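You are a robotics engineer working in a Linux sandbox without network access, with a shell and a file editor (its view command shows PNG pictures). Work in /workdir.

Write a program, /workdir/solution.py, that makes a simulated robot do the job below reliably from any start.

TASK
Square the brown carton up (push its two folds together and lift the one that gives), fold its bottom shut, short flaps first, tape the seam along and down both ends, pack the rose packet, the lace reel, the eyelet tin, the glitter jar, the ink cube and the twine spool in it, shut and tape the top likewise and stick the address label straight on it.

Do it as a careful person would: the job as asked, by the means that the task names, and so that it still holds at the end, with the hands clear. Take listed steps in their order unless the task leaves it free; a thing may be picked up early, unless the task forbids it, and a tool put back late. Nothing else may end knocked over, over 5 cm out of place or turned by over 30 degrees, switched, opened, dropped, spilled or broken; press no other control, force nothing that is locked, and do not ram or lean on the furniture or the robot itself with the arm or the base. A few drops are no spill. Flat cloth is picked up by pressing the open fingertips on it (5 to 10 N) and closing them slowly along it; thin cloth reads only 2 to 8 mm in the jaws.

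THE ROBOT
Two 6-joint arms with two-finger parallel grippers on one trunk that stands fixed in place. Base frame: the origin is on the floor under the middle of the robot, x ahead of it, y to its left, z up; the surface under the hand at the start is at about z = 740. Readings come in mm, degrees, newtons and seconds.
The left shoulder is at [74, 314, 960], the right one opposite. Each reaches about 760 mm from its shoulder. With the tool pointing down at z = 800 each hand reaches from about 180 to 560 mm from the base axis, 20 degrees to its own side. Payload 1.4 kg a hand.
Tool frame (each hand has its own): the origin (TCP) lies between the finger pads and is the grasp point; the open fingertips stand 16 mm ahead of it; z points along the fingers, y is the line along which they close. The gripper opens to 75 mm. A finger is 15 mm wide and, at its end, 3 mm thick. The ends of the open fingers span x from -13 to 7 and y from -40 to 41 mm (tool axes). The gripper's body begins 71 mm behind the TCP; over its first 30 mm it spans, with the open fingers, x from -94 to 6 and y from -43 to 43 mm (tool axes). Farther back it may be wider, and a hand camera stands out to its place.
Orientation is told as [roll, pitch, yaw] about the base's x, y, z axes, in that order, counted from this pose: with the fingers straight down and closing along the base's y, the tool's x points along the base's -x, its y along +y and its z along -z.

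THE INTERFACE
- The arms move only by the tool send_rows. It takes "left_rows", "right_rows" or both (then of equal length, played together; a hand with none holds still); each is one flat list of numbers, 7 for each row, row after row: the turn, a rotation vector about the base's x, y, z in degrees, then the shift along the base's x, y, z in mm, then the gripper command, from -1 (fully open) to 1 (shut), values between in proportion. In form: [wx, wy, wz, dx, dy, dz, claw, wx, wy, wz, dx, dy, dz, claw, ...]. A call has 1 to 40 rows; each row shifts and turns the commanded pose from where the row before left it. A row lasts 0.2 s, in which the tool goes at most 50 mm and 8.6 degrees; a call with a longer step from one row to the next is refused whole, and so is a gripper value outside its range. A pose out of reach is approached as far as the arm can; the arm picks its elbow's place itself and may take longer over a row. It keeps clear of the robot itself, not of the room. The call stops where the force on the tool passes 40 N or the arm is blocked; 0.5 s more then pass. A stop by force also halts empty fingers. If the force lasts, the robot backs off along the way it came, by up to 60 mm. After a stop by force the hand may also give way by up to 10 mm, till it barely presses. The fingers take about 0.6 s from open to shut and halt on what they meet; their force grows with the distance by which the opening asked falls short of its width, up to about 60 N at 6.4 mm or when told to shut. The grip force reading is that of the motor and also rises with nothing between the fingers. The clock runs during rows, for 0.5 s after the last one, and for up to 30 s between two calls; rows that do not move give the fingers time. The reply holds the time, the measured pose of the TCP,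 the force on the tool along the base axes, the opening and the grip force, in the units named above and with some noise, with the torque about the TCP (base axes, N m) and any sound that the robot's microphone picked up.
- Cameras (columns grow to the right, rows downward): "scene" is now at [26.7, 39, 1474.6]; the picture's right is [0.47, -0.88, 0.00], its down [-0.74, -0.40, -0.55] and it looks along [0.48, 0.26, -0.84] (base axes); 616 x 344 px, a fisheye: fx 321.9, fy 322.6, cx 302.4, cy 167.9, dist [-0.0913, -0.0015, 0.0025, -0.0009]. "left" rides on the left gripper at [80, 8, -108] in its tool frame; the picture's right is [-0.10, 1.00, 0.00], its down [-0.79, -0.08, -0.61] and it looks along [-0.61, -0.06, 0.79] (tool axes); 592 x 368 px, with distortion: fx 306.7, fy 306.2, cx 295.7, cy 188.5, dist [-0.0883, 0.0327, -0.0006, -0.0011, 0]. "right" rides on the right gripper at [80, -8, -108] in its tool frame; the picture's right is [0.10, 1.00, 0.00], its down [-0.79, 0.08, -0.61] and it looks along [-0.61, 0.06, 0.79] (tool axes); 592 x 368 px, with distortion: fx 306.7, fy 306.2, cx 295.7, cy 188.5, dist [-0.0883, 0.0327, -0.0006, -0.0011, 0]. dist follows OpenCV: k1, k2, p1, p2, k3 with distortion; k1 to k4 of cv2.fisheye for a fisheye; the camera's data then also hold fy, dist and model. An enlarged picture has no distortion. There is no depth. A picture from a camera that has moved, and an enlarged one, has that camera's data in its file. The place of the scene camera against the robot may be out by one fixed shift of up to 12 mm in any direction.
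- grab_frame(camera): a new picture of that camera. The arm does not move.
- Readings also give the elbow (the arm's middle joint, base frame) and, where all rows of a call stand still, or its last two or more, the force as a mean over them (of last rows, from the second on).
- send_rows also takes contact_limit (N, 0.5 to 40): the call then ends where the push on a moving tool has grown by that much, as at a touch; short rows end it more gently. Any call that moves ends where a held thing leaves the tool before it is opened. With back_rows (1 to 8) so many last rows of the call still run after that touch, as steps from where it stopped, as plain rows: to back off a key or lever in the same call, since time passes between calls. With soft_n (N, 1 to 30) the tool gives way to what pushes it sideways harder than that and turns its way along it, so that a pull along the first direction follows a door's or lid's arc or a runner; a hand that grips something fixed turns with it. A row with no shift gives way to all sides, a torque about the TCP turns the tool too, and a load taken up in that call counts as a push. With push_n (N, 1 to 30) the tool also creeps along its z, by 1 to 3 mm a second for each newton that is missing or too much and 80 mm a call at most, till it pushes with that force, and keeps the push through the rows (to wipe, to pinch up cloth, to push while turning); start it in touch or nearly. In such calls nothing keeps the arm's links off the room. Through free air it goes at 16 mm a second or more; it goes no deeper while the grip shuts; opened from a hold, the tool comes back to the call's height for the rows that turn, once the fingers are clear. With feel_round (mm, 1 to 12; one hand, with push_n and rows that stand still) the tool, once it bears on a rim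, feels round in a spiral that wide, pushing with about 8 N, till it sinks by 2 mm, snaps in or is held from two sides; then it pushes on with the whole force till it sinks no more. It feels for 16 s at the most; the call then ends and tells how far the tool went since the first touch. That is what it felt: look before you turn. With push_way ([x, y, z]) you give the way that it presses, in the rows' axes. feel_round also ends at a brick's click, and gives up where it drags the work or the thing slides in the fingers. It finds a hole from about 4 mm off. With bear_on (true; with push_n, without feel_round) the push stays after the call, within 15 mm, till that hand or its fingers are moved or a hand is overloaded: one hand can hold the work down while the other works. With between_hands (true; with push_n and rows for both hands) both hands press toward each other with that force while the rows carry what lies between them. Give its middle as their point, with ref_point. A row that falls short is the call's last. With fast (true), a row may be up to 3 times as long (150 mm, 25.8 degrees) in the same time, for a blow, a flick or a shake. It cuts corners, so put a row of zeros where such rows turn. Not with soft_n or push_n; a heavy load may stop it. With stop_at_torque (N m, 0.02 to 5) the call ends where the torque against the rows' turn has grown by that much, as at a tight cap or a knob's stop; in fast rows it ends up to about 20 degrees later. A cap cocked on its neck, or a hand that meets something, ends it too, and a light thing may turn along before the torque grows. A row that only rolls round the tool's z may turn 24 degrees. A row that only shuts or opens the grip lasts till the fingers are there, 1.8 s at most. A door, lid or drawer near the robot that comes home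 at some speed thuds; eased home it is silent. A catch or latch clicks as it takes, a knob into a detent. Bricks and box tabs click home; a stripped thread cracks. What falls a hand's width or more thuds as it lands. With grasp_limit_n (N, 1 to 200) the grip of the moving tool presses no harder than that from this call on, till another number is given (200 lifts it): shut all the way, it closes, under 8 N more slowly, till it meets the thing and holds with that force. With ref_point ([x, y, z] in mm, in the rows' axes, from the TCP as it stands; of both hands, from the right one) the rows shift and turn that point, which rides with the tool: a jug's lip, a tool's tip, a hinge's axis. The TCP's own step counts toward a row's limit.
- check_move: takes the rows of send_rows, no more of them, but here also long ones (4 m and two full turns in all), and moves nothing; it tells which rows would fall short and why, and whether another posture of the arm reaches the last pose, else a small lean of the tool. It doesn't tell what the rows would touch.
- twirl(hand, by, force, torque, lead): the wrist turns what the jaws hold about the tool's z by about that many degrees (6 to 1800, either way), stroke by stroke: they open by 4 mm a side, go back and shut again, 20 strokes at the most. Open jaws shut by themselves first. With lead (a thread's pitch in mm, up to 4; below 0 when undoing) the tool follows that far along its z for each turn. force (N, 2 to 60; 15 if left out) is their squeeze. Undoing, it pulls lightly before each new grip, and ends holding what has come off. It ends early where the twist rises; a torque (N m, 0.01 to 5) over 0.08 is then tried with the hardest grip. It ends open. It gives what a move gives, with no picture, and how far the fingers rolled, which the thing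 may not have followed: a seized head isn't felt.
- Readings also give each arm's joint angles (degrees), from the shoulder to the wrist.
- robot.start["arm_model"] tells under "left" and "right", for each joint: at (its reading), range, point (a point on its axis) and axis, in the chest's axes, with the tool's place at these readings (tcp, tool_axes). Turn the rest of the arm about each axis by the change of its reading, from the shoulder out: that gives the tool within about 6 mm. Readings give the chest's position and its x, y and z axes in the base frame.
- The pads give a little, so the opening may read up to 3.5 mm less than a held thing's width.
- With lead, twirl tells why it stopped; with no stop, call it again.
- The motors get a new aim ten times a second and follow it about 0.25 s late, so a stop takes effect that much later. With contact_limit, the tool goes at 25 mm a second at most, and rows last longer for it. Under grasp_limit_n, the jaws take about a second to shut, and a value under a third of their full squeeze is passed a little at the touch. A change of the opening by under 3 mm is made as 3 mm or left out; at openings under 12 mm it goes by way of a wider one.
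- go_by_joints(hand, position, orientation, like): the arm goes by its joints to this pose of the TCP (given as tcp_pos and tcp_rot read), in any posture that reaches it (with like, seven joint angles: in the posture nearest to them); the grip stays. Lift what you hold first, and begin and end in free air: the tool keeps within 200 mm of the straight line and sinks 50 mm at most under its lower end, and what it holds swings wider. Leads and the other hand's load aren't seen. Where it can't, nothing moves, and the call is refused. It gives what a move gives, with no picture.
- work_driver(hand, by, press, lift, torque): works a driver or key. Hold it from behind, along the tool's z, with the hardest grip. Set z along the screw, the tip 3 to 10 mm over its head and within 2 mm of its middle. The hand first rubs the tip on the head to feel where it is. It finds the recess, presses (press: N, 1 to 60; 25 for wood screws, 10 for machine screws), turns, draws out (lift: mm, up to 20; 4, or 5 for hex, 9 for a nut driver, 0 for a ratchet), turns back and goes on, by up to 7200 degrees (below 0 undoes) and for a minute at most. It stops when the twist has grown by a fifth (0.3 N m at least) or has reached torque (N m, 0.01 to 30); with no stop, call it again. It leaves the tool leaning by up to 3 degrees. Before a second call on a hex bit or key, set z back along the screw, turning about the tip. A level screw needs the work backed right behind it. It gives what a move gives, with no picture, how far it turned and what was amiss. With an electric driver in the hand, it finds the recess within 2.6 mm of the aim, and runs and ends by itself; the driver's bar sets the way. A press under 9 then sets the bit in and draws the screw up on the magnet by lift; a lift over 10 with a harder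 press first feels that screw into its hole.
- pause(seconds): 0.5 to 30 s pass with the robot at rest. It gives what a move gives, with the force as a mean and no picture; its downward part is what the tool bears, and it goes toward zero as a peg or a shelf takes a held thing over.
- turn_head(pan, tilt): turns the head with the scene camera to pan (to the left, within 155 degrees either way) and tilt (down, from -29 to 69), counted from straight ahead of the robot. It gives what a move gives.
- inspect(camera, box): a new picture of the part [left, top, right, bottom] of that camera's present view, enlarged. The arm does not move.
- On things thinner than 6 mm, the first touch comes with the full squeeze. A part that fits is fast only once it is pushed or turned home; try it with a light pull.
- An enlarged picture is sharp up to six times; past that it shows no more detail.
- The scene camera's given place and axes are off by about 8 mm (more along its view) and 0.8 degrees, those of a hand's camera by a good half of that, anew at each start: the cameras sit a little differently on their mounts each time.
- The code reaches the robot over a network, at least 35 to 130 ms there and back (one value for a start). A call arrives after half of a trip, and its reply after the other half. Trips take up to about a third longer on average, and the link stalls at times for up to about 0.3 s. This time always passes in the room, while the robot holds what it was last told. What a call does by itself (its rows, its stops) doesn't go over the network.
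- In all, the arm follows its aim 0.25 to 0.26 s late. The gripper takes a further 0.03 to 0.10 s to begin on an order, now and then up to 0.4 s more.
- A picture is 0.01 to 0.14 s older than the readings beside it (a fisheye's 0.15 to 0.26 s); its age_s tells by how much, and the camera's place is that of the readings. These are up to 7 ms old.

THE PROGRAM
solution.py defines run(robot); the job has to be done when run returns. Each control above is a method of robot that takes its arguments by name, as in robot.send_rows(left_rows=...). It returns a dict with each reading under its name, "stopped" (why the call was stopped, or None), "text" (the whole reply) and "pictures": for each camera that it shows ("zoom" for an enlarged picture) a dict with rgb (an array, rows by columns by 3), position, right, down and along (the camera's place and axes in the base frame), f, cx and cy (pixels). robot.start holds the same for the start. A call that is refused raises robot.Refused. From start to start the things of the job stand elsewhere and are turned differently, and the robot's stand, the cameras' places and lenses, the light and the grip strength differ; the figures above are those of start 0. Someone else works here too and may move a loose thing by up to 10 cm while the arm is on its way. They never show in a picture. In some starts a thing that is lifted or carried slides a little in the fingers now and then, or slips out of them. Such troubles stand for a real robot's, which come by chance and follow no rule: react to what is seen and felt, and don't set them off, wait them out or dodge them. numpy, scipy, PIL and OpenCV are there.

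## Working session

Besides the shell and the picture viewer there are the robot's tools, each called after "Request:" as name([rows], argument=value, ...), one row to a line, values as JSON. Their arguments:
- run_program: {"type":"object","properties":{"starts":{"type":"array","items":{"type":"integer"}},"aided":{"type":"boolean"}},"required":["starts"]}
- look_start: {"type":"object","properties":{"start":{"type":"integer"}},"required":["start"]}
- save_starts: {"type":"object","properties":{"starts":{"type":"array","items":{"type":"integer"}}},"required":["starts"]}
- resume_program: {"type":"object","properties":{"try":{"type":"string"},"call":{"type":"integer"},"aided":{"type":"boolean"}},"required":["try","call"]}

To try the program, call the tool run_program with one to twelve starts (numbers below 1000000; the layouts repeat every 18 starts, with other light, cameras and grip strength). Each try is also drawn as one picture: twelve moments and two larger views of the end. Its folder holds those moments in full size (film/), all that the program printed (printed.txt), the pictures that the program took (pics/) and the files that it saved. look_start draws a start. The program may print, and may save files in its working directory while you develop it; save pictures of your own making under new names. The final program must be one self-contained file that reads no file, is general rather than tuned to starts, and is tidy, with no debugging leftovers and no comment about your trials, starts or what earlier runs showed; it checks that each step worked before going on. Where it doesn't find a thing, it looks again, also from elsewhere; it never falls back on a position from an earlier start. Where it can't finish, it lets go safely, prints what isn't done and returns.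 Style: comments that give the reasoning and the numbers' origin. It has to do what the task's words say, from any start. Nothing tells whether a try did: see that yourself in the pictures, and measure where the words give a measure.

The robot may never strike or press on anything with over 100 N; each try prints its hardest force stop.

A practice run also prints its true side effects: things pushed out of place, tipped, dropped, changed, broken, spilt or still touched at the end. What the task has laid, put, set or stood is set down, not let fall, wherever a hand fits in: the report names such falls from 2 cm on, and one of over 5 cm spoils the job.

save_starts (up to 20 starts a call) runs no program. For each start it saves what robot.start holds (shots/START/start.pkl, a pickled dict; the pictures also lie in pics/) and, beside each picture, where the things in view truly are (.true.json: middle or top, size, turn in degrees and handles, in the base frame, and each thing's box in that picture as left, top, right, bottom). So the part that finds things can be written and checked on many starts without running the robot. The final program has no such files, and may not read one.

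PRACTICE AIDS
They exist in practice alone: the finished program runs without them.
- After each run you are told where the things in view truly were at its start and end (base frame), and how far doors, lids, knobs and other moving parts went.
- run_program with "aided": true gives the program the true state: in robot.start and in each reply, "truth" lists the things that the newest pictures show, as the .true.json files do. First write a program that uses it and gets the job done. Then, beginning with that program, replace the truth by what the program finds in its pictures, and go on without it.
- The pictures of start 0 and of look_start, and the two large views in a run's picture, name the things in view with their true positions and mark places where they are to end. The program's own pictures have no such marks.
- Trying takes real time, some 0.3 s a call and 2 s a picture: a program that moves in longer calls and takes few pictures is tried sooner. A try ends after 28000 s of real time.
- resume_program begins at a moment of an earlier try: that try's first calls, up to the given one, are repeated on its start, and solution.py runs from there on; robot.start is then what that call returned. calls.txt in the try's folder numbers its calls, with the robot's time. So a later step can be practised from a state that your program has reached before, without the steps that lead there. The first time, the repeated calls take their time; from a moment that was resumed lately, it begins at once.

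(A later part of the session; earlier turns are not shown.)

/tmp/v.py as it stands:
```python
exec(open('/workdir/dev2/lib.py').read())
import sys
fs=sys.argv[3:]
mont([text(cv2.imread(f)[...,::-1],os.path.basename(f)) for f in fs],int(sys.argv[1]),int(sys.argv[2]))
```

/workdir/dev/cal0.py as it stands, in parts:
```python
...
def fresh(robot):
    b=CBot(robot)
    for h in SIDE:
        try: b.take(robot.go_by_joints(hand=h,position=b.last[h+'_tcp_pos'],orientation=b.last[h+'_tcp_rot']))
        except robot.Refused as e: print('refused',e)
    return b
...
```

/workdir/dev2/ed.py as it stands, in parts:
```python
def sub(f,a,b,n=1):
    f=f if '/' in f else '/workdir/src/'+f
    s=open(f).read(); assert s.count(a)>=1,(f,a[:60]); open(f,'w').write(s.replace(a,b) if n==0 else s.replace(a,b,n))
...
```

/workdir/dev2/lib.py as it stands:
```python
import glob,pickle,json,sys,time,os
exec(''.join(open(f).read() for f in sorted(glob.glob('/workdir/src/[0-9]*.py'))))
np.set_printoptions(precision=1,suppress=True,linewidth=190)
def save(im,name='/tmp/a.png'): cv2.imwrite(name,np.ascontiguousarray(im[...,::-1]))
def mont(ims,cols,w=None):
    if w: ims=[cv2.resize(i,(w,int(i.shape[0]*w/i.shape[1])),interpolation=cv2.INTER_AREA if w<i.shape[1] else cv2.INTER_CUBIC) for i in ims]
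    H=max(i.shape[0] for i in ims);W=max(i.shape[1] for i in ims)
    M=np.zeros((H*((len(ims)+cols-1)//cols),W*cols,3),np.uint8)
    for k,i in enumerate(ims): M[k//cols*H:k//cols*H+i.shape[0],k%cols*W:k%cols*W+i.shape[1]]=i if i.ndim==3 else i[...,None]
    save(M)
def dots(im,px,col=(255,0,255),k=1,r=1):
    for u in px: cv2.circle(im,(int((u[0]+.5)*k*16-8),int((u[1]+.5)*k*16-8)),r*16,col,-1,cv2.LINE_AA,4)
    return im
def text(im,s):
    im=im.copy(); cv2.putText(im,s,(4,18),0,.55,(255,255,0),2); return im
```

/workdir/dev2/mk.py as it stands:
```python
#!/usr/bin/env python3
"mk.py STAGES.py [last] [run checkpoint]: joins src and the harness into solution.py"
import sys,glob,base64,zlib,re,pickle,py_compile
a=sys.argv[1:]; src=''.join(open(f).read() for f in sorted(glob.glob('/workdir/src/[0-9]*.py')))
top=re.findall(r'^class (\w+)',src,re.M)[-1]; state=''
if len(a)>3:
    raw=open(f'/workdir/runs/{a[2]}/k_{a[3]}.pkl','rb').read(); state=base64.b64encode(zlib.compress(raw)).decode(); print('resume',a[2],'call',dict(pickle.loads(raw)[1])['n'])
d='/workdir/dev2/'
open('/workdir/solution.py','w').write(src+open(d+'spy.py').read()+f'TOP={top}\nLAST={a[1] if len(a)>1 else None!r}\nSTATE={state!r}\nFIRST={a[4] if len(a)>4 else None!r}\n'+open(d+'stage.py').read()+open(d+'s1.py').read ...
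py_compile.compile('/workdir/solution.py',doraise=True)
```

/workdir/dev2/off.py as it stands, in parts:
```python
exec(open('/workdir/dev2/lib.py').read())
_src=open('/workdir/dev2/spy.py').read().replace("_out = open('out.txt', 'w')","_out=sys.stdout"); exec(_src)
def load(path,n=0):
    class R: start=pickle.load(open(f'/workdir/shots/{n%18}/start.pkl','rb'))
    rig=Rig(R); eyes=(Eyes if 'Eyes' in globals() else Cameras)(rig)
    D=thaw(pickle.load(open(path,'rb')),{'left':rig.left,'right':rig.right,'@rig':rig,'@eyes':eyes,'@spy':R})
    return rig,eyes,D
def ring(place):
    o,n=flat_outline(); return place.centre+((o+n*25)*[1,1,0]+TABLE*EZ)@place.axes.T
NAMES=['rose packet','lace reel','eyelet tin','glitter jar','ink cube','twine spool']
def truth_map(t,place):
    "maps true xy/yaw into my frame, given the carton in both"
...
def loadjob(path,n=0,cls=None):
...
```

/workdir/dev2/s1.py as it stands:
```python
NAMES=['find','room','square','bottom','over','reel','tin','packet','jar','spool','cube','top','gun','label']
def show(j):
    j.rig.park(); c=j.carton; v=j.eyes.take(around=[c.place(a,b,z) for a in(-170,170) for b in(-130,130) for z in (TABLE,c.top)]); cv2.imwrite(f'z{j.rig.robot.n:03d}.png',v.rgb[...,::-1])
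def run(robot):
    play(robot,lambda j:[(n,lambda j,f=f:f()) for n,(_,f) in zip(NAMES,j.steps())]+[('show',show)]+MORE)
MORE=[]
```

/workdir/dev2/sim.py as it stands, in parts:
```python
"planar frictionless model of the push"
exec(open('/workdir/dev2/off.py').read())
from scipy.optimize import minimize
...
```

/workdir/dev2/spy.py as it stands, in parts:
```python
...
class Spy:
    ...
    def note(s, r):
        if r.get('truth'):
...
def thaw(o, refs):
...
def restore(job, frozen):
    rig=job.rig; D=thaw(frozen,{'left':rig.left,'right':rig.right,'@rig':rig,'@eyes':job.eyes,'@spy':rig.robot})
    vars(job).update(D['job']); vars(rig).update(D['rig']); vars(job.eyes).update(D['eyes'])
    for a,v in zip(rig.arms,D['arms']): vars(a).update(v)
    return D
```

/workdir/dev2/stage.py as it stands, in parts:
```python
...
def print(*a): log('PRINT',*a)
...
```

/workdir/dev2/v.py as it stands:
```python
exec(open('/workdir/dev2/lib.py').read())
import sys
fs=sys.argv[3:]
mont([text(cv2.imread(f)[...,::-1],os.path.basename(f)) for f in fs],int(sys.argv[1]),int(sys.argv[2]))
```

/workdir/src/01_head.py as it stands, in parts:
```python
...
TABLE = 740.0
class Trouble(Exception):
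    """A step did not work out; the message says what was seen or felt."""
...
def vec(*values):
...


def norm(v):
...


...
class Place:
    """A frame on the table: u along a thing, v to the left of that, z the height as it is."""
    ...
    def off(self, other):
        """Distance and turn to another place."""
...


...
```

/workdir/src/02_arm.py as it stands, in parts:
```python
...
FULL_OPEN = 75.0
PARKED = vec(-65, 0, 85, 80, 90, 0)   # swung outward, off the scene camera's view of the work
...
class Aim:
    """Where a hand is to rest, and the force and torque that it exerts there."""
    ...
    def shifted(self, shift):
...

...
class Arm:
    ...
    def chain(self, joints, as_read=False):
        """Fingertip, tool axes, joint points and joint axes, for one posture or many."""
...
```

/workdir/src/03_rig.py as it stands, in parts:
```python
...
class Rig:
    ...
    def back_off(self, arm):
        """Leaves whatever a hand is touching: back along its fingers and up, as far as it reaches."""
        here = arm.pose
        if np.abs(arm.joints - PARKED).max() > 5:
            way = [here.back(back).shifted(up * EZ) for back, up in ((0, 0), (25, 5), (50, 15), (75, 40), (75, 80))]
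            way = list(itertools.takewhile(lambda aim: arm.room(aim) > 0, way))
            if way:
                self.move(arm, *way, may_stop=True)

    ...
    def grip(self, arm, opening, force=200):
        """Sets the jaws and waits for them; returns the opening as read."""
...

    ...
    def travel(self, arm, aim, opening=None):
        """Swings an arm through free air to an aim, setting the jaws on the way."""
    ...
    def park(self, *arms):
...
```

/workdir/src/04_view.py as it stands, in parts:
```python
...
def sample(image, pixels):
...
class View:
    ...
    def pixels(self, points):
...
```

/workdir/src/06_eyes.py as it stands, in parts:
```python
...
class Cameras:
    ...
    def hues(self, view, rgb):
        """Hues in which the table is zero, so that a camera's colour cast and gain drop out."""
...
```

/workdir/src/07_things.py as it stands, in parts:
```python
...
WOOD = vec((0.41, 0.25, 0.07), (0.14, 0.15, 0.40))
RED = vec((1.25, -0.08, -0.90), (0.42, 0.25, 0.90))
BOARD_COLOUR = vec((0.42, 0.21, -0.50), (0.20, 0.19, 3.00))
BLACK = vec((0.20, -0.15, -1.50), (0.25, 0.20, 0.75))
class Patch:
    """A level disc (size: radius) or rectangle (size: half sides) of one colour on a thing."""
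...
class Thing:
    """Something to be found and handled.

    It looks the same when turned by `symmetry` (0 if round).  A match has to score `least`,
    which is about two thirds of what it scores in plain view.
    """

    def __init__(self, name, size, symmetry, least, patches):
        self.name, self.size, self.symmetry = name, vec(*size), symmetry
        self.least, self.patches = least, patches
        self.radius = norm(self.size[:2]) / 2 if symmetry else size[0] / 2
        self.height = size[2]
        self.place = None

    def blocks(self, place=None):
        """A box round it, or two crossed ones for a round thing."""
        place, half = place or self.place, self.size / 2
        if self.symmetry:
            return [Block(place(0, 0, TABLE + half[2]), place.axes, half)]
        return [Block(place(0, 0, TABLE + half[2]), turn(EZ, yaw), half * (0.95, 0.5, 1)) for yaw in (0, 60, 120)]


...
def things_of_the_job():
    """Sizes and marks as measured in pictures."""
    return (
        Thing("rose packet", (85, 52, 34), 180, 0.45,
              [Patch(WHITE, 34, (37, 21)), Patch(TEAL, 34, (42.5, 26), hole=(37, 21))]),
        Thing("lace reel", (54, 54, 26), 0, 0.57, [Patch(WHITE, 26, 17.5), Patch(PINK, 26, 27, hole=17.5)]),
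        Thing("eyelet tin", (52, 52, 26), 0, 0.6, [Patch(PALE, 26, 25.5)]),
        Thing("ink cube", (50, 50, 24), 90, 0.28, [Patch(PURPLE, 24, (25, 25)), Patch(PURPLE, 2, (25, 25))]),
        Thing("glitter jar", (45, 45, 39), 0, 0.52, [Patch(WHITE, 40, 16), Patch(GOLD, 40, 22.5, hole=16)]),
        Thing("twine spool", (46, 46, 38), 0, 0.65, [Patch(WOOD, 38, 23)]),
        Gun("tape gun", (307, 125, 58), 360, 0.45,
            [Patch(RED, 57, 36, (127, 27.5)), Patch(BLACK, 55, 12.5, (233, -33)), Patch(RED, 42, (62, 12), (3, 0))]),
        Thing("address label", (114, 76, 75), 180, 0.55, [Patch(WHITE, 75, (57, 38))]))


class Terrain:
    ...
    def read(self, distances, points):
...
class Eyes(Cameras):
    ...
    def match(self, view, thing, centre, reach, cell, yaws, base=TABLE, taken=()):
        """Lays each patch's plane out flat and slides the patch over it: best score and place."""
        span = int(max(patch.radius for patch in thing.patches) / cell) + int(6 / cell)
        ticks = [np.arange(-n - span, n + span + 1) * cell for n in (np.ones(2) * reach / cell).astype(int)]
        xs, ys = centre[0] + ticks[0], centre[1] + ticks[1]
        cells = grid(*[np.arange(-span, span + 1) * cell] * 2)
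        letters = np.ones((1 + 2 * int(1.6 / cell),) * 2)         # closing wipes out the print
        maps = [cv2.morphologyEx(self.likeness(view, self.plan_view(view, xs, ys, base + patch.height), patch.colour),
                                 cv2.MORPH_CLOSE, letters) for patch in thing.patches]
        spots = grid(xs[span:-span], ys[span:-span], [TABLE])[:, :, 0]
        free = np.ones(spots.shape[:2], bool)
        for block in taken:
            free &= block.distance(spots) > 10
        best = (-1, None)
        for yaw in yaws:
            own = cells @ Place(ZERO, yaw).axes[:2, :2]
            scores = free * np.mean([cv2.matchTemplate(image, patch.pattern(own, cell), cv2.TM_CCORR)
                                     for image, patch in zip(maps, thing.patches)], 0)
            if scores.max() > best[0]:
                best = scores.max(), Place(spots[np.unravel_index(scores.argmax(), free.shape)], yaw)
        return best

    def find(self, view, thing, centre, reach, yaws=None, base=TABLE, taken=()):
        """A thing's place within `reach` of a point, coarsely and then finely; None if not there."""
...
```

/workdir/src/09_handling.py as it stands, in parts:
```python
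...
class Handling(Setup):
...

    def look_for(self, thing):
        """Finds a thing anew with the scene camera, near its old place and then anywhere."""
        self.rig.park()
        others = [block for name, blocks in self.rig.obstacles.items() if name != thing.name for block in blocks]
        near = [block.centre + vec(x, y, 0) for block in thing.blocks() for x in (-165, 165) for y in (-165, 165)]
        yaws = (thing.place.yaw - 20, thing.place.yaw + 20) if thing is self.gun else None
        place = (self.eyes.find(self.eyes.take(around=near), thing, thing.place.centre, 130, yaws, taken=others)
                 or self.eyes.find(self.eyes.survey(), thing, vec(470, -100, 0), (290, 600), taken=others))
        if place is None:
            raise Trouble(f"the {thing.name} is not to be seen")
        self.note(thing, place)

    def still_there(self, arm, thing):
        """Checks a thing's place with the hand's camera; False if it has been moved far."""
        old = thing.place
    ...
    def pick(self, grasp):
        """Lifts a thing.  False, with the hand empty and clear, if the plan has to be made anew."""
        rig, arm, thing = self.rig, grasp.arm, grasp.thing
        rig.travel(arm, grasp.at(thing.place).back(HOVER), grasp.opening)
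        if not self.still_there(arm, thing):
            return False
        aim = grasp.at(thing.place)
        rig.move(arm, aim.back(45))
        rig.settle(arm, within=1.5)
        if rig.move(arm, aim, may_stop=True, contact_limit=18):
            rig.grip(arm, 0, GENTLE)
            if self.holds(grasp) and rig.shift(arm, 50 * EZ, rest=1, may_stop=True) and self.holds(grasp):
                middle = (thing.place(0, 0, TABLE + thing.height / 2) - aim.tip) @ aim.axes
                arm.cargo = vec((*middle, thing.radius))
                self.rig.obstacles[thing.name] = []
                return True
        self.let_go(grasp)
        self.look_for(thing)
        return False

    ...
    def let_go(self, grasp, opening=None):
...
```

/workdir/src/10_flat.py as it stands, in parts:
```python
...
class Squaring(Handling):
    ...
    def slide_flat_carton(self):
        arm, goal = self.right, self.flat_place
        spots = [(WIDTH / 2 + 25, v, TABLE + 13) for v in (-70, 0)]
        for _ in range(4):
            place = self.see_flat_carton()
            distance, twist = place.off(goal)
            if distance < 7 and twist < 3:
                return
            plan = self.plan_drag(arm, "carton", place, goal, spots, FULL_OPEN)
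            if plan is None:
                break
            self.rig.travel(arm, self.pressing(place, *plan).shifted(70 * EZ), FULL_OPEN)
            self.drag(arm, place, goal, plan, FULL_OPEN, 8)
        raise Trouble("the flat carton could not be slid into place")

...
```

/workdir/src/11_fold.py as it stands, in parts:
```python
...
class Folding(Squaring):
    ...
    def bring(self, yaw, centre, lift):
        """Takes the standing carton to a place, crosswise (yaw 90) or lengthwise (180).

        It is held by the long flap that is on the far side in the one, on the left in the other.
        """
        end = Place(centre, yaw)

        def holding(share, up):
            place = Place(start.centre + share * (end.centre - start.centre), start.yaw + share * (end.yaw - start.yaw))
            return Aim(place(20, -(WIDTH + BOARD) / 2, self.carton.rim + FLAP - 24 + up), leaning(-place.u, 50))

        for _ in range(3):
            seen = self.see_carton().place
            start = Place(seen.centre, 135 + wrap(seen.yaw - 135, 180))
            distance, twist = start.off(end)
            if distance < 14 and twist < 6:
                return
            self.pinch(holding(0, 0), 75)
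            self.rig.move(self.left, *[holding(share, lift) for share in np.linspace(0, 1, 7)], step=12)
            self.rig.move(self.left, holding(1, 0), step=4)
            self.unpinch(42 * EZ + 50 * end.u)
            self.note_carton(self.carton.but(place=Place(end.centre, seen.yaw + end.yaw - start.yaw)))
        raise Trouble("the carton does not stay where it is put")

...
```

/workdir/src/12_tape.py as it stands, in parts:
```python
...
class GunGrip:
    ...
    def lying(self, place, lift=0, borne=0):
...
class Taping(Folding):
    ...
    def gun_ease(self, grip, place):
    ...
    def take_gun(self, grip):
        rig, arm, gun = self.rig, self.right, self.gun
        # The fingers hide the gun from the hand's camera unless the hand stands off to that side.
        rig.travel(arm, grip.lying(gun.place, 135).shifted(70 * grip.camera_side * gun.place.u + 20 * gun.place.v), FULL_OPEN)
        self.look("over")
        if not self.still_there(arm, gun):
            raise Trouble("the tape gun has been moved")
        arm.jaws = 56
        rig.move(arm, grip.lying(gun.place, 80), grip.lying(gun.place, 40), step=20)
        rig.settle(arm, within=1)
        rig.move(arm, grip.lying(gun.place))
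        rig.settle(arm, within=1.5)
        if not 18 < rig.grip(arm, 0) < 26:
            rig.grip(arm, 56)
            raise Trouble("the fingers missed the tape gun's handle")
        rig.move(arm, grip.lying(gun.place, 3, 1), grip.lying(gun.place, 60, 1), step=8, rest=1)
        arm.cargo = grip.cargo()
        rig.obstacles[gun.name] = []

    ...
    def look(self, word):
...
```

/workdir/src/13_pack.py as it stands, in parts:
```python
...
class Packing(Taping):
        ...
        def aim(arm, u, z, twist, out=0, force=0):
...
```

View /tmp/a.png

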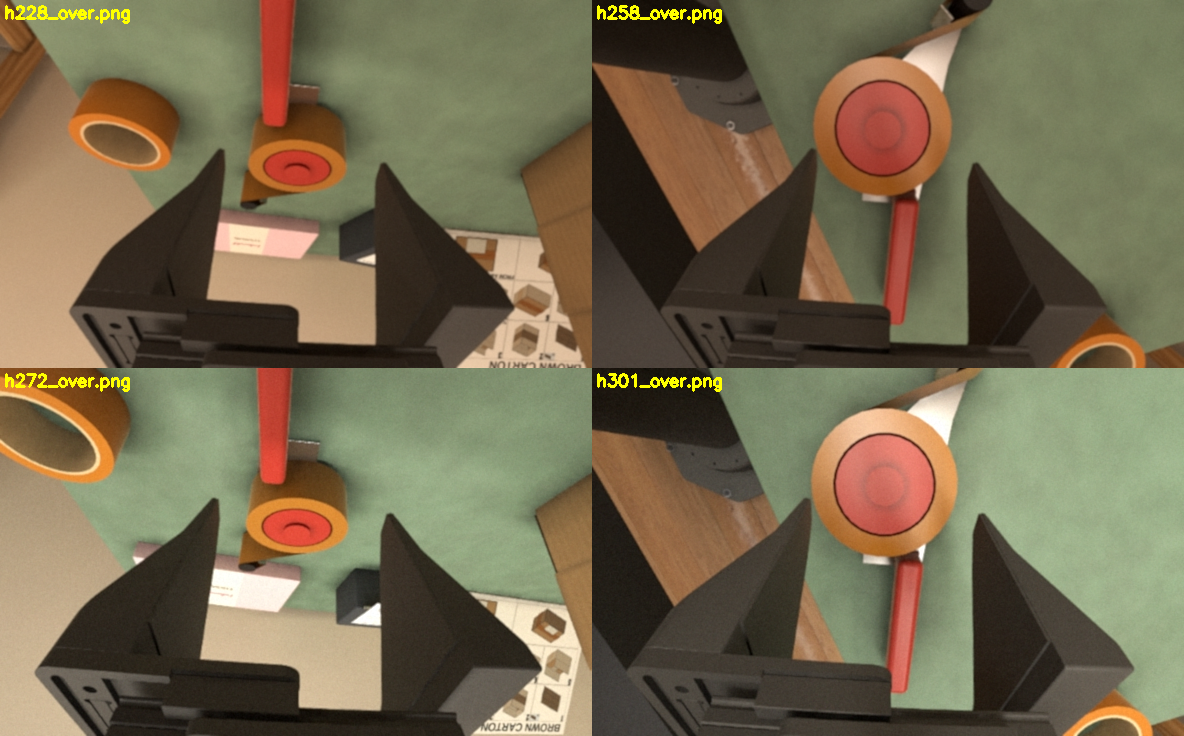

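```bash
cd /workdir && cat > /tmp/t1.py <<'E'
exec(open('/workdir/dev2/off.py').read())
for run,n in (('080_start1',228),('080_start1',258),('080_start2',272),('080_start2',301)):
    st=int(run.split('start')[1])
    job,D=loadjob(f'/workdir/runs/{run}/k_square.pkl',st)
    H=thaw(pickle.load(open(f'/workdir/runs/{run}/h{n}.pkl','rb')),{'left':job.left,'right':job.right})
    v=H['view']; job.eyes.table_hues=H['hues']; t=H['gun']
    print(run,n,t and (t['centre'],t['handles'],t['yaw']))
    guess=job.gun.place if n in(228,272) else Place(vec(*np.ravel(t['handles'])[:3]),t['yaw'])
    print(' guess',guess.centre,guess.yaw)
    for name,c,h in (('hub',(127,27.5+25),57),('hub',(127,27.5-22),57),('handle',(3,0),42),('handle',(40,0),42),('ring',(127,27.5+44),57)):
        print('  ',name,job.eyes.hues(v,sample(v.rgb,v.pixels(guess(*c,TABLE+h)[None])))[0].round(2).tolist())
    for R in (RED,vec((1.15,-0.08,-0.8),(0.5,0.25,1.1))):
      for ps in ([Patch(R, 57, 36, (127, 27.5)), Patch(BLACK, 55, 12.5, (233, -33)), Patch(R, 42, (62, 12), (3, 0))],[Patch(R, 57, 36, (127, 27.5)), Patch(R, 42, (62, 12), (3, 0))]):
        job.gun.patches=ps; job.gun.least=0
        p=job.eyes.find(v,job.gun,guess.centre,20,(guess.yaw-12,guess.yaw+12)); print('   ',len(ps),'%.2f'%job.eyes.score,p.centre,round(p.yaw,1))
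E
python3 /tmp/t1.py; grep -v "^    f \|^   [ 0-9][0-9][0-9] \|@ push" runs/080_start1/out.txt | cut -c1-160 | sed -n 1,200p | grep -n "still\|look\|PRINT"
```

```text
080_start1 228 ([449.0, -459.0, 769.0], [[356.0, -481.0, 769.0]], 3.0)
 guess [ 362. -474.    0.] 2.7755890024481342
   hub [1.2000000476837158, 0.019999999552965164, -0.6499999761581421]
   hub [1.1799999475479126, 0.009999999776482582, -0.6200000047683716]
   handle [1.190000057220459, -0.019999999552965164, -0.699999988079071]
   handle [1.2200000286102295, -0.009999999776482582, -0.6200000047683716]
   ring [0.5899999737739563, 0.6399999856948853, -0.07000000029802322]
    3 0.55 [ 361. -477.    0.] 3.9
    2 0.62 [ 360.  -476.5    0. ] 3.3
    3 0.56 [ 360.5 -476.     0. ] 3.5
    2 0.65 [ 359.5 -475.     0. ] 2.6
080_start1 258 ([346.0, -350.0, 769.0], [[321.0, -442.0, 769.0]], 65.0)
 guess [ 321. -442.    0.] 65.0
   hub [0.8799999952316284, -0.10999999940395355, -0.44999998807907104]
   hub [0.7900000214576721, -0.14000000059604645, -0.36000001430511475]
   handle [0.8500000238418579, -0.12999999523162842, -0.4099999964237213]
   handle [0.8199999928474426, -0.10000000149011612, -0.4000000059604645]
   ring [0.5699999928474426, 0.38999998569488525, -0.2199999988079071]
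    3 0.44 [ 327.5 -435.5    0. ] 64.1
    2 0.63 [ 328.  -435.5    0. ] 64.3
    3 0.51 [ 327.5 -435.5    0. ] 64.1
    2 0.73 [ 327.5 -435.5    0. ] 64.1
080_start2 272 ([519.0, -433.0, 769.0], [[428.0, -462.0, 769.0]], 8.0)
 guess [ 425.  -459.5    0. ] 7.214199467202607
   hub [1.190000057220459, 0.03999999910593033, -0.7400000095367432]
   hub [1.2100000381469727, 0.019999999552965164, -0.7699999809265137]
   handle [1.159999966621399, 0.019999999552965164, -0.8799999952316284]
   handle [1.190000057220459, -0.0, -0.75]
   ring [0.5400000214576721, 0.6399999856948853, -0.11999999731779099]
    3 0.49 [ 424.5 -462.5    0. ] 8.0
    2 0.62 [ 423. -460.    0.] 6.7
    3 0.50 [ 424.5 -462.     0. ] 7.8
    2 0.65 [ 423.5 -461.     0. ] 7.2
080_start2 301 ([353.0, -348.0, 769.0], [[329.0, -440.0, 769.0]], 65.0)
 guess [ 329. -440.    0.] 65.0
   hub [0.6899999976158142, -0.11999999731779099, -0.3100000023841858]
   hub [0.7599999904632568, -0.12999999523162842, -0.3100000023841858]
   handle [0.6700000166893005, -0.12999999523162842, -0.2800000011920929]
   handle [0.7099999785423279, -0.12999999523162842, -0.3799999952316284]
   ring [0.4699999988079071, 0.2199999988079071, -0.18000000715255737]
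    3 0.31 [ 327.  -436.5    0. ] 64.4
    2 0.47 [ 326.  -436.5    0. ] 63.8
    3 0.44 [ 326.  -436.5    0. ] 64.0
    2 0.65 [ 326.  -436.5    0. ] 64.0
38:  look over 228 lag [-0.  -0.4  0.6] w 74.9 [449.0, -459.0, 769.0] [[356.0, -481.0, 769.0]] 3.0 0
39:  still tape gun True score 0.55 off 2 1
44:  look over 258 lag [ 1.7  0.4 -0.1] w 75.1 [346.0, -350.0, 769.0] [[321.0, -442.0, 769.0]] 65.0 0
45:  still tape gun False score 0.64 off 0 0
46:PRINT At 544 s: the tape gun has been moved.
49:PRINT At 544 s: the carton does not look as it should.
57:<run_path>.Trouble: the carton does not look as it should
```

```bash
cd /workdir && cat dev2/ed.py && cat > /tmp/e.py <<'E'
exec(open('/workdir/dev2/ed.py').read())
sub('07_things.py','RED = vec((1.25, -0.08, -0.90), (0.42, 0.25, 0.90))','RED = vec((1.25, -0.08, -0.90), (0.42, 0.25, 0.90))\nGLARING_RED = vec((1.05, -0.08, -0.70), (0.50, 0.21, 1.10))')
sub('07_things.py','''    It looks the same when turned by `symmetry` (0 if round).  A match has to score `least`,
    which is about two thirds of what it scores in plain view.
    """

    def __init__(self, name, size, symmetry, least, patches):
        self.name, self.size, self.symmetry = name, vec(*size), symmetry
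        self.least, self.patches = least, patches
''','''    It looks the same when turned by `symmetry` (0 if round).  A match has to score `least`,
    which is about two thirds of what it scores in plain view.  A hand's camera looks for the
    patches `close_up`, if there are any.
    """

    def __init__(self, name, size, symmetry, least, patches, close_up=None):
        self.name, self.size, self.symmetry = name, vec(*size), symmetry
        self.least, self.patches, self.close_up = least, patches, close_up or patches
        self.hard_to_see = False
''')
sub('07_things.py','''Patch(RED, 42, (62, 12), (3, 0))]),''','''Patch(RED, 42, (62, 12), (3, 0))],
            [Patch(GLARING_RED, 57, 36, (127, 27.5)), Patch(GLARING_RED, 42, (62, 12), (3, 0))]),''')
sub('07_things.py','''        span = int(max(patch.radius for patch in thing.patches) / cell) + int(6 / cell)''','''        patches = thing.close_up if view.arm else thing.patches
        span = int(max(patch.radius for patch in patches) / cell) + int(6 / cell)''')
sub('07_things.py','cv2.MORPH_CLOSE, letters) for patch in thing.patches]','cv2.MORPH_CLOSE, letters) for patch in patches]')
sub('07_things.py','in zip(maps, thing.patches)]','in zip(maps, patches)]')
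sub('09_handling.py','''    def look_for(self, thing):
        """Finds a thing anew with the scene camera, near its old place and then anywhere."""
        self.rig.park()
''','''    def look_for(self, thing, *arms):
        """Parks the arms (or those given) and finds a thing anew, near its old place and then anywhere."""
        self.rig.park(*arms)
''')
sub('09_handling.py','''        if place is None:
            self.look_for(thing)
            return False
        self.note(thing, place if thing.symmetry else Place(place.centre, old.yaw))
        return True
''','''        if place:
            self.note(thing, place if thing.symmetry else Place(place.centre, old.yaw))
        elif not thing.hard_to_see:
            # If the scene camera finds it unmoved, glare or shade is at fault, and that place will do.
            self.look_for(thing, arm)
            thing.hard_to_see = old.off(thing.place)[0] < 6
            return False
        thing.hard_to_see = False
        return True
''')
sub('09_handling.py','''        self.let_go(grasp)
        self.look_for(thing)
        return False''','''        self.let_go(grasp)
        self.look_for(thing, arm)
        return False''')
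sub('03_rig.py','''            if np.abs(arm.joints - PARKED).max() > 5:
                self.travel(arm, Aim(*arm.chain(PARKED)[:2]))''','''            if norm(arm.aim.force) > 2 and not len(arm.cargo):      # it is pressing on something
                self.back_off(arm)
            if np.abs(arm.joints - PARKED).max() > 5:
                self.travel(arm, Aim(*arm.chain(PARKED)[:2]))''')
sub('12_tape.py','''        rig.travel(arm, grip.lying(gun.place, 135).shifted(70 * grip.camera_side * gun.place.u + 20 * gun.place.v), FULL_OPEN)
        self.look("over")
        if not self.still_there(arm, gun):
            raise Trouble("the tape gun has been moved")
''','''        for _ in range(3):
            rig.travel(arm, grip.lying(gun.place, 135).shifted(70 * grip.camera_side * gun.place.u + 20 * gun.place.v), FULL_OPEN)
            self.look("over")
            if self.still_there(arm, gun):
                break
        if self.gun_ease(grip, gun.place) < -3:
            raise Trouble("the tape gun has been moved out of this grip's reach")
''')
sub('10_flat.py','''            distance, twist = place.off(goal)
            if distance < 7 and twist < 3:
                return
''','''            beyond, aside, _ = place.centre - goal.centre
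            if -5 < beyond < 14 and abs(aside) < 10 and place.off(goal)[1] < 4:
                return
''')
E
cd src && python3 /tmp/e.py && cd .. && python3 - <<'E'
import re
s=open('/workdir/dev2/spy.py').read()
if 'fresh' not in s:
    s=s.replace("    vars(job).update(D['job']);","    fresh={t.name:t for t in things_of_the_job()}\n    for t in D['job']['items']+[D['job']['gun'],D['job']['label']]: p=t.place; vars(t).update(vars(fresh[t.name])); t.place=p\n    vars(job).update(D['job']);")
    open('/workdir/dev2/spy.py','w').write(s)
E
cd dev2 && ./mk.py s1.py show 080_start1 square
```

```text
def sub(f,a,b,n=1):
    f=f if '/' in f else '/workdir/src/'+f
    s=open(f).read(); assert s.count(a)>=1,(f,a[:60]); open(f,'w').write(s.replace(a,b) if n==0 else s.replace(a,b,n))
def cut(f,a,z,b):
    "replace from a up to (not including) z"
    f=f if '/' in f else '/workdir/src/'+f
    s=open(f).read(); i=s.index(a); j=s.index(z,i+1) if z else len(s); open(f,'w').write(s[:i]+b+s[j:])
resume 080_start1 call 198
```

```bash
cd /workdir/dev2 && ./mk.py s1.py show
```

```text
(no output)
```

Request:
run_program(starts=[3,4], aided=true)

```text
start 3: the program ran to its end; ended at 741 s after 364 calls; force stops 0; side effects: none; picture: runs/081_start3/film.png
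truly, at the start (base frame, mm): brown carton middle [482.0, -10.0, 742.0], turned -78.0 degrees; rose packet middle [644.0, 306.0, 757.0], turned -168.0 degrees; brown carton inside top [438.0, -19.0, 828.0], turned -78.0 degrees; lace reel middle [320.0, 154.0, 753.0], turned 75.0 degrees; eyelet tin middle [519.0, 340.0, 753.0], turned 3.0 degrees; glitter jar middle [536.0, 244.0, 759.0], turned 102.0 degrees; ink cube middle [324.0, 275.0, 752.0], turned -83.0 degrees; twine spool middle [406.0, 250.0, 759.0], turned -80.0 degrees; address label middle [724.0, -234.0, 815.0], turned -86.0 degrees; brown carton front bottom flap middle [390.0, -30.0, 742.0], turned to 0.0 degrees (shut 90.0, open 0.0); brown carton left bottom flap middle [386.0, 6.0, 749.0], turned to 0.0 degrees (shut 90.0, open 0.0); brown carton back bottom flap middle [426.0, -196.0, 752.0], turned to 0.0 degrees (shut 90.0, open 0.0); brown carton left wall middle [474.0, 24.0, 749.0], turned to 2.0 degrees (shut 90.0, open 0.0); second stapler arm middle [466.0, 435.0, 781.0], turned to -0.0 degrees (shut 0.0, open 9.0); brown carton back wall middle [517.0, -176.0, 752.0], turned to 178.0 degrees (shut 90.0, open 0.0); stapler middle [465.0, 435.0, 756.0], turned -5.0 degrees
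truly, at the end (base frame, mm): brown carton middle [316.0, -70.0, 792.0], turned 165.0 degrees; rose packet middle [644.0, 306.0, 757.0], turned -168.0 degrees; brown carton inside top [338.0, 14.0, 748.0], turned 165.0 degrees; lace reel middle [341.0, 193.0, 753.0], turned 54.0 degrees; eyelet tin middle [519.0, 340.0, 753.0], turned 3.0 degrees; glitter jar middle [536.0, 244.0, 759.0], turned 102.0 degrees; ink cube middle [324.0, 275.0, 752.0], turned -83.0 degrees; twine spool middle [406.0, 250.0, 759.0], turned -80.0 degrees; address label middle [724.0, -234.0, 815.0], turned -86.0 degrees; second stapler arm middle [466.0, 435.0, 781.0], turned to -0.0 degrees (shut 0.0, open 9.0); red tape gun middle [350.0, -344.0, 769.0], turned 62.0 degrees; stapler middle [465.0, 435.0, 756.0], turned -5.0 degrees; parcel tape roll middle [485.0, -640.0, 764.0], turned -90.0 degrees
truly, parts that move: brown carton front bottom flap turns from 90 (shut) to 0 (open) degrees: 0 at the start, -0.1 to 90.4 on the way, 90.4 at the end; brown carton left bottom flap turns from 90 (shut) to 0 (open) degrees: 0 at the start, 0 to 157.9 on the way, 91.6 at the end; brown carton back bottom flap turns from 90 (shut) to 0 (open) degrees: 0 at the start, -12.5 to 90.5 on the way, 90.4 at the end; brown carton left wall turns from 90 (shut) to 0 (open) degrees: 2 at the start, 2 to 129.7 on the way, 87.8 at the end; second stapler arm turns from 0 (shut) to 9 (open) degrees: -0 at the start, -0 to -0 on the way, -0 at the end; brown carton back wall turns from 90 (shut) to 0 (open) degrees: 178 at the start, 45 to 178 on the way, 92.2 at the end; brown carton left top flap turns from 90 (shut) to 0 (open) degrees: 0 at the start, 0 to 2.5 on the way, 0.7 at the end; brown carton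 front top flap turns from 90 (shut) to 0 (open) degrees: 0 at the start, 0 to 24.4 on the way, 6.5 at the end

start 4: the program ran to its end; ended at 924 s after 510 calls; force stops 0; side effects: none; picture: runs/081_start4/film.png
truly, at the start (base frame, mm): brown carton middle [413.0, -99.0, 742.0], turned -98.0 degrees; rose packet middle [594.0, -120.0, 757.0], turned -95.0 degrees; brown carton inside top [369.0, -94.0, 828.0], turned -98.0 degrees; lace reel middle [300.0, 111.0, 753.0], turned -5.0 degrees; eyelet tin middle [248.0, 195.0, 753.0], turned 177.0 degrees; glitter jar middle [523.0, 183.0, 759.0], turned -97.0 degrees; ink cube middle [386.0, 158.0, 752.0], turned -32.0 degrees; twine spool middle [528.0, 278.0, 759.0], turned 117.0 degrees; address label middle [626.0, -309.0, 815.0], turned -55.0 degrees; brown carton back bottom flap middle [298.0, -255.0, 752.0], turned to 0.0 degrees (shut 90.0, open 0.0); brown carton front bottom flap middle [320.0, -87.0, 742.0], turned to 0.0 degrees (shut 90.0, open 0.0); brown carton back wall middle [391.0, -268.0, 752.0], turned to 178.0 degrees (shut 90.0, open 0.0); brown carton left bottom flap middle [329.0, -53.0, 749.0], turned to 0.0 degrees (shut 90.0, open 0.0); brown carton left wall middle [418.0, -65.0, 749.0], turned to 2.0 degrees (shut 90.0, open 0.0); brown carton back top flap middle [484.0, -280.0, 752.0], turned to 0.0 degrees (shut 90.0, open 0.0); brown carton front top flap middle [506.0, -112.0, 742.0], turned to 0.0 degrees (shut 90.0, open 0.0)
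truly, at the end (base frame, mm): brown carton middle [410.0, -46.0, 742.0], turned -95.0 degrees; rose packet middle [605.0, -168.0, 757.0], turned -167.0 degrees; brown carton inside top [365.0, -42.0, 828.0], turned -95.0 degrees; lace reel middle [395.0, 243.0, 753.0], turned 53.0 degrees; eyelet tin middle [248.0, 195.0, 753.0], turned 177.0 degrees; glitter jar middle [523.0, 183.0, 759.0], turned -97.0 degrees; ink cube middle [331.0, 164.0, 752.0], turned -27.0 degrees; twine spool middle [528.0, 278.0, 759.0], turned 117.0 degrees; address label middle [626.0, -309.0, 815.0], turned -55.0 degrees; second stapler arm middle [416.0, 385.0, 781.0], turned to -0.0 degrees (shut 0.0, open 9.0); red tape gun middle [435.0, -522.0, 769.0], turned 1.0 degrees; stapler middle [415.0, 385.0, 756.0], turned -5.0 degrees; parcel tape roll middle [435.0, -690.0, 764.0], turned -90.0 degrees
truly, parts that move: brown carton back bottom flap turns from 90 (shut) to 0 (open) degrees: 0 at the start, 0 to 0.4 on the way, 0.4 at the end; brown carton front bottom flap turns from 90 (shut) to 0 (open) degrees: 0 at the start, 0 to 0 on the way, 0 at the end; brown carton back wall turns from 90 (shut) to 0 (open) degrees: 178 at the start, 178 to 178 on the way, 178 at the end; brown carton left bottom flap turns from 90 (shut) to 0 (open) degrees: 0 at the start, 0 to 0 on the way, 0 at the end; brown carton left wall turns from 90 (shut) to 0 (open) degrees: 2 at the start, 2 to 2 on the way, 2 at the end; brown carton back top flap turns from 90 (shut) to 0 (open) degrees: 0 at the start, 0 to 0 on the way, 0 at the end; brown carton front top flap turns from 90 (shut) to 0 (open) degrees: 0 at the start, 0 to 0 on the way, 0 at the end; second stapler arm turns from 0 (shut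) to 9 (open) degrees: -0 at the start, -0 to -0 on the way, -0 at the end
```

```bash
cd /workdir; cat > dev2/lg <<'E'
#!/bin/bash
grep -v "^    f \|^   [ 0-9][0-9][0-9] \|@ push\|@ seen" /workdir/runs/$1/out.txt | cut -c1-${2:-190}
E
chmod +x dev2/lg; dev2/lg 081_start3 | sed -n '/== square/,$p'; echo; dev2/lg 081_start4
```

```text
== square call 199 t393
  see 200 [395.5 -24.5] -90.5 corner 90.3 [0.9 0.3] [-0.2  3.2] score 0.98 off 0 0
 ok bring 201 t393
  see 202 [395.5 -24.5] -90.5 corner 90.2 [0.9 0.3] [-0.3  3.3] score 0.98 off 0 0
  @ shorts 208 t425 [314.0, -30.0, 876.0] -92.0 90 rbf=160.1 lbf=157.9 rw=90.1 lw=90.1 | l [ 0.9 -0.1  1.7] F[-2. -2.  1.] w0.0 | r [-0.8 -1.6  0.8] F[-1.  1.  1.] w0.0
 ok fold_shorts 210 t429
  see 213 [395.1 -26. ] -90.4 corner 90.1 [92.  91.9] [-1.8  3.2] score 0.97 off 2 0
  see 224 [388.8 -25.8] -0.2 corner 88.2 [92.4 92. ] [0.2 1.4] score 0.93 off 7 0
 ok bring 225 t470
  look over 228 lag [-2.5 -1.7  1.1] w 75.1 [504.0, -427.0, 769.0] [[425.0, -479.0, 769.0]] 23.0 0
  still tape gun True score 0.67 off 3 0
  see 242 [388.1 -25.9] -0.2 corner 87.9 [94.5 92. ] [0.2 1.4] score 0.91 off 1 0
  @ longs 247 t522 [390.0, -121.0, 876.0] -2.0 90 fbf=90.4 bbf=90.4 rbf=97.3 lbf=96.1 rw=87.7 lw=87.7 | l [-0.4  5.   0.3] F[ 3.  2. 10.] w0.0 | r [-1.5 -4.7 -1. ] F[ 1. -1. 11.] w0.0
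  @ astride 252 t536 [390.0, -120.0, 876.0] -2.0 90 fbf=90.4 lbf=96.1 lw=87.7 bbf=90.2 rbf=97.3 rw=87.7 | l [ 3.1 -4.   4. ] F[-2.  2. 13.] w74.7 | r [-1.6 -3.8 -1.1] F[-1. -1.  9.] w0.0
  look over 256 lag [-1.3 -0.7  0. ] w 74.7 [349.0, -339.0, 769.0] [[324.0, -431.0, 769.0]] 64.0 0
  still tape gun True score 0.75 off 2 0
  @ half 281 t588 [390.0, -122.0, 876.0] -2.0 90 lbf=96.1 lw=87.7 fbf=90.4 bbf=90.5 rbf=97.3 | l [ 1.9 -5.5  4.4] F[-1.  0. 17.] w74.7 | r [ 2.2 -2.8 -3.6] F[3. 1. 4.] w21.8
  @ near 308 t633 [394.0, -119.0, 876.0] -1.0 90 bbf=90.4 lbf=96 fbf=90.4 lw=87.8 rbf=97.3 | l [0.9 0.  0.9] F[ 2. -0. 15.] w0.0 | r [-0.7  0.9  7.4] F[-10.   2.  -0.] w21.8
  @ taped 317 t648 [395.0, -119.0, 876.0] -1.0 90 bbf=90.4 lbf=96 fbf=90.3 rbf=97.3 lw=87.8 | l [-0.8 -1.4 -0.2] F[ 2.  0. -2.] w0.0 | r [-1.  -3.  -4.8] F[-1.  1. -5.] w21.8
  see 326 [391.4 -24.8] 1.1 corner 88.2 [90.  90.1] [90.  90.2] score 0.91 off 3 1
 ok tape_shut 327 t672
== bottom call 327 t672
  see 328 [391.2 -24.9] 1.1 corner 88.2 [90.  90.1] [90.  90.3] score 0.91 off 0 0
  @ hanging 337 t694 [331.0, -119.0, 792.0] 177.0 90 lw=87.8 bbf=90.4 | l [-0.9 -8.2  7.9] F[-0.  1. -2.] w0.0 | r [-3.1  7.5  7.3] F[-1.  0. -1.] w0.0
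  @ twisted 339 t698 [331.0, -119.0, 792.0] 177.0 90 lw=87.8 bbf=90.4 | l [ 1.4 -8.5  7.6] F[-4. -0. -1.] w0.0 | r [-0.3  8.4  7.4] F[-3.  1. -1.] w0.0
  @ low 341 t704 [344.0, -119.0, 815.0] 177.0 90 btf=12.7 ftf=13.5 lw=87.8 lbf=92 bbf=90.4 | l [-13.  -25.2  56.8] F[-6. -0. 19.] w0.0 | r [-9.8 26.8 51.5] F[-2. -1. 18.] w0.0
  @ down 343 t708 [342.0, -119.0, 812.0] 177.0 90 btf=19.7 ftf=24.4 lw=87.8 lbf=92 | l [-15.1 -34.1  93.1] F[-0. -3. 30.] w0.0 | r [-9.  40.7 91. ] F[-4.  7. 30.] w0.0
   ! stopped 344 stopped in row 5 (left hand): the arm was blocked (hand on something outside); the commanded pose is
PRINT At 709 s: a move was cut short (stopped in row 5 (left hand): the arm was blocked (hand on something outside); the commanded pose is now the measured one).
 line 2226, in turn_over  line 2207, in both  line 2482, in follow  line 420, in follow
  @ trouble 345 t709 [346.0, -119.0, 793.0] 179.0 90 btf=6.2 ftf=9.3 lw=87.8 lbf=92 | l [0. 0. 0.] F[-4. -1.  7.] w0.0 | r [0. 0. 0.] F[-1.  0.  8.] w0.0
PRINT At 727 s: the carton does not look as it should.
 line 2196, in turn_over  line 2504, in see_carton  line 1805, in see_carton
  @ trouble 357 t727 [316.0, -70.0, 792.0] 165.0 90 | l [  2.5   3.4 -20.1] F[-0.  0.  0.] w0.0 | r [ -1.6  -3.5 -18.2] F[ 0. -1.  0.] w0.0
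  File "solution.py", line 2514, in attempt
  File "solution.py", line 1240, in attempt
  File "solution.py", line 2196, in turn_over
  File "solution.py", line 2504, in see_carton
  File "solution.py", line 1805, in see_carton
<run_path>.Trouble: the carton does not look as it should
  @ fail 364 t740 [316.0, -70.0, 792.0] 165.0 90 | l [  0.5   2.2 -19.1] F[-1. -1.  0.] w0.0 | r [ -0.5  -3.  -18.2] F[-0.  2. -2.] w0.0
== fail call 364 t740
real 979

 ok calibrate 69 t131
 ok survey 78 t137
== find call 78 t137
  drag [ 610. -107.] 86.1 [ 620.  -165.5] 19.5 (((0, 0, 774.0), np.float64(-36.26026451526424), 40), 30, 5)
   ! stopped 98 stopped in row 5 (right hand): the force on the tool changed by as much as was asked; the commanded 
  pick rose packet right 35 False 71.7 score 0.71 102
   ! stopped 106 stopped in row 5 (right hand): the force on the tool changed by as much as was asked; the commanded 
  pick rose packet right 35 False 71.7 score 0.71 110
   ! stopped 115 stopped in row 4 (right hand): the force on the tool changed by as much as was asked; the commanded 
  pick rose packet right 35 False 71.7 score 0.71 119
   ! stopped 123 stopped in row 4 (right hand): the force on the tool changed by as much as was asked; the commanded 
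  pick rose packet right 35 False 71.7 score 0.71 127
  pick lace reel left 0 True 53.0 score 0.85 134
  put [401. 248.]
  pick ink cube left 0 True 49.6 score 0.54 146
  put [337. 168.]
  drag [ 623. -161.] 51.3 [ 623.5 -160. ] 14.0 (((0, 0, 774.0), np.float64(-18.855627595429624), 40), 30, 5)
  drag [ 629.5 -159. ] 50.9 [ 619.5 -158.5] 14.0 (((0, 0, 774.0), np.float64(-18.33406085815394), 40), 30, 5)
  drag [ 625.5 -160. ] 47.3 [ 616. -169.] 14.0 (((0, 0, 774.0), np.float64(-16.995139643255644), 40), 30, 5)
  drag [ 622.  -168.5] 40.2 [ 622.5 -157. ] 13.3 (((0, 0, 774.0), np.float64(-13.140243384377246), 40), 30, 5)
  drag [ 622.  -158.5] 33.9 [ 622.5 -157. ] 14.3 (((0, 0, 774.0), np.float64(-9.788322869946917), 40), 30, 5)
  flat [427.6 -89.7] -96.2 [413.0, -99.0, 742.0]
  drag [427.6 -89.7] -96.2 [414. -30.] -90.0 (((110.0, -70, 753.0), np.float64(126.65796660405603), 20), 75.0, 8)
  flat [422.5 -36.4] -93.6 [410.0, -46.0, 742.0]
  drag [ 630.5 -158.5] 30.8 [ 621. -157.] 14.1 (((0, 0, 774.0), np.float64(-8.445323788654928), 40), 30, 5)
  drag [ 627.5 -157.5] 29.1 [ 618.5 -156. ] 14.2 (((0, 0, 774.0), np.float64(-7.483380439915181), 40), 30, 5)
  drag [ 624. -157.] 26.0 [ 614.5 -165.5] 14.4 (((0, 0, 774.0), np.float64(-6.36970284691072), 40), 30, 5)
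  drag [ 622.5 -164. ] 20.1 [ 621. -163.] 13.7 (((0, 0, 774.0), np.float64(-3.37469502781415), 30), 30, 5)
  drag [ 621. -164.] 20.1 [ 621.5 -163. ] 13.7 (((0, 0, 774.0), np.float64(-3.3805744582034976), 40), 30, 5)
PRINT At 568 s: the rose packet cannot be got out of the way.
 line 1583, in make_room
  @ trouble 298 t568 [410.0, -46.0, 742.0] -95.0 0
  drag [ 626.5 -162. ] 19.3 [ 616. -161.] 13.8 (((0, 0, 774.0), np.float64(-2.816854625742536), 40), 30, 5)
  drag [ 621. -163.] 14.9 [ 620.  -161.5] 13.9 (((0, 0, 774.0), np.float64(-0.8819835571767776), 30), 30, 5)
  drag [ 622. -162.] 14.8 [ 613.  -170.5] 13.9 (((0, 0, 774.0), np.float64(-1.1776901414444687), 40), 30, 5)
  drag [ 619.  -169.5] 14.0 [ 618.  -158.5] 13.3 (((0, 0, 774.0), np.float64(-0.050802268358907554), 30), 30, 5)
  drag [ 619.5 -159.5] 13.4 [ 619. -159.] 14.2 (((0, 0, 774.0), np.float64(0.19389879437805213), 30), 30, 5)
  drag [ 619.5 -159.5] 13.7 [ 620.5 -158.5] 14.2 (((0, 0, 774.0), np.float64(-0.02104112671385927), 40), 30, 5)
  drag [ 626.  -158.5] 14.0 [ 616.5 -156.5] 14.2 (((0, 0, 774.0), np.float64(0.06421479880218861), 40), 30, 5)
  drag [ 621.5 -156. ] 14.0 [ 621.5 -105. ] 14.5 (((0, 0, 774.0), np.float64(2.4101668572839205), 40), 30, 5)
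  drag [ 625.5 -105. ] 14.8 [ 615.5 -163.5] 19.2 (((0, 0, 774.0), np.float64(-0.6641812632130879), 40), 30, 5)
  drag [ 623. -162.] 18.8 [ 623. -161.] 13.9 (((0, 0, 774.0), np.float64(-2.639797302736053), 40), 30, 5)
  flat [422.4 -36.4] -93.6 [410.0, -46.0, 742.0]
  drag [ 624.  -160.5] 18.8 [ 614.5 -159. ] 14.0 (((0, 0, 774.0), np.float64(-2.4405585248916175), 40), 30, 5)
  drag [ 620. -159.] 16.1 [ 619. -158.] 14.3 (((0, 0, 774.0), np.float64(-1.1027212489654996), 30), 30, 5)
  drag [ 620.5 -157.5] 16.1 [ 620.5 -157. ] 14.3 (((0, 0, 774.0), np.float64(-1.0730107912754754), 40), 30, 5)
  drag [ 623.5 -157. ] 15.7 [ 614.  -165.5] 14.4 (((0, 0, 774.0), np.float64(-1.4061491588969108), 40), 30, 5)
  drag [ 619.  -165.5] 14.4 [ 619. -154.] 13.7 (((0, 0, 774.0), np.float64(-0.24812914070535363), 30), 30, 5)
PRINT At 924 s: the rose packet cannot be got out of the way.
 line 1583, in make_room
  @ trouble 509 t924 [410.0, -46.0, 742.0] -95.0 0
  File "solution.py", line 2557, in <lambda>
  File "solution.py", line 2405, in <lambda>
  File "solution.py", line 2514, in attempt
  File "solution.py", line 1240, in attempt
  File "solution.py", line 1583, in make_room
<run_path>.Trouble: the rose packet cannot be got out of the way
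  @ fail 510 t924 [410.0, -46.0, 742.0] -95.0 0
== fail call 510 t924
real 924
```

```bash
cd /workdir && ls runs/081_start3/ | tr '\n' ' '; python3 dev2/v.py 2 616 runs/081_start3/m33[0-9]* runs/081_start3/m34* runs/081_start3/m357*; sed -n 326,346p runs/081_start3/calls.txt | cut -c1-200
```

```text
c186.pkl c186.png c198.pkl c198.png c200.pkl c200.png c202.pkl c202.png c213.pkl c213.png c224.pkl c224.png c242.pkl c242.png c326.pkl c326.png c328.pkl c328.png c356.pkl c356.png calls.txt film film.png h228.pkl h228_over.png h256.pkl h256_over.png k_bottom.pkl k_fail.pkl k_find.pkl k_room.pkl k_square.pkl m122_pinned.png m128_primed.png m139_stop.png m142_push.png m144_push.png m147_push.png m152_push.png m154_push.png m156_push.png m158_push.png m160_push.png m162_push.png m164_push.png m166_push.png m172_bent.png m176_alone.png m179_held.png m182_freed.png m187_seen.png m192_pinched.png m199_seen.png m201_seen.png m203_seen.png m208_shorts.png m214_seen.png m225_seen.png m243_seen.png m247_longs.png m252_astride.png m281_half.png m308_near.png m317_taped.png m327_seen.png m329_seen.png m337_hanging.png m339_twisted.png m341_low.png m343_down.png m345_trouble.png m357_trouble.png m364_fail.png out.txt pics printed.txt solution.py 326 672.2 s inspect
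327 672.5 s grab_frame
328 672.6 s inspect
329 672.9 s grab_frame
330 677.6 s send_rows
331 681.8 s send_rows
332 683.0 s send_rows
333 683.8 s send_rows
334 686.0 s send_rows
335 687.4 s send_rows
336 694.4 s send_rows
337 694.5 s grab_frame
338 698.2 s send_rows
339 698.3 s grab_frame
340 704.2 s send_rows
341 704.3 s grab_frame
342 707.7 s send_rows
343 707.8 s grab_frame
344 709.2 s send_rows
345 709.3 s grab_frame
346 710.9 s send_rows
```

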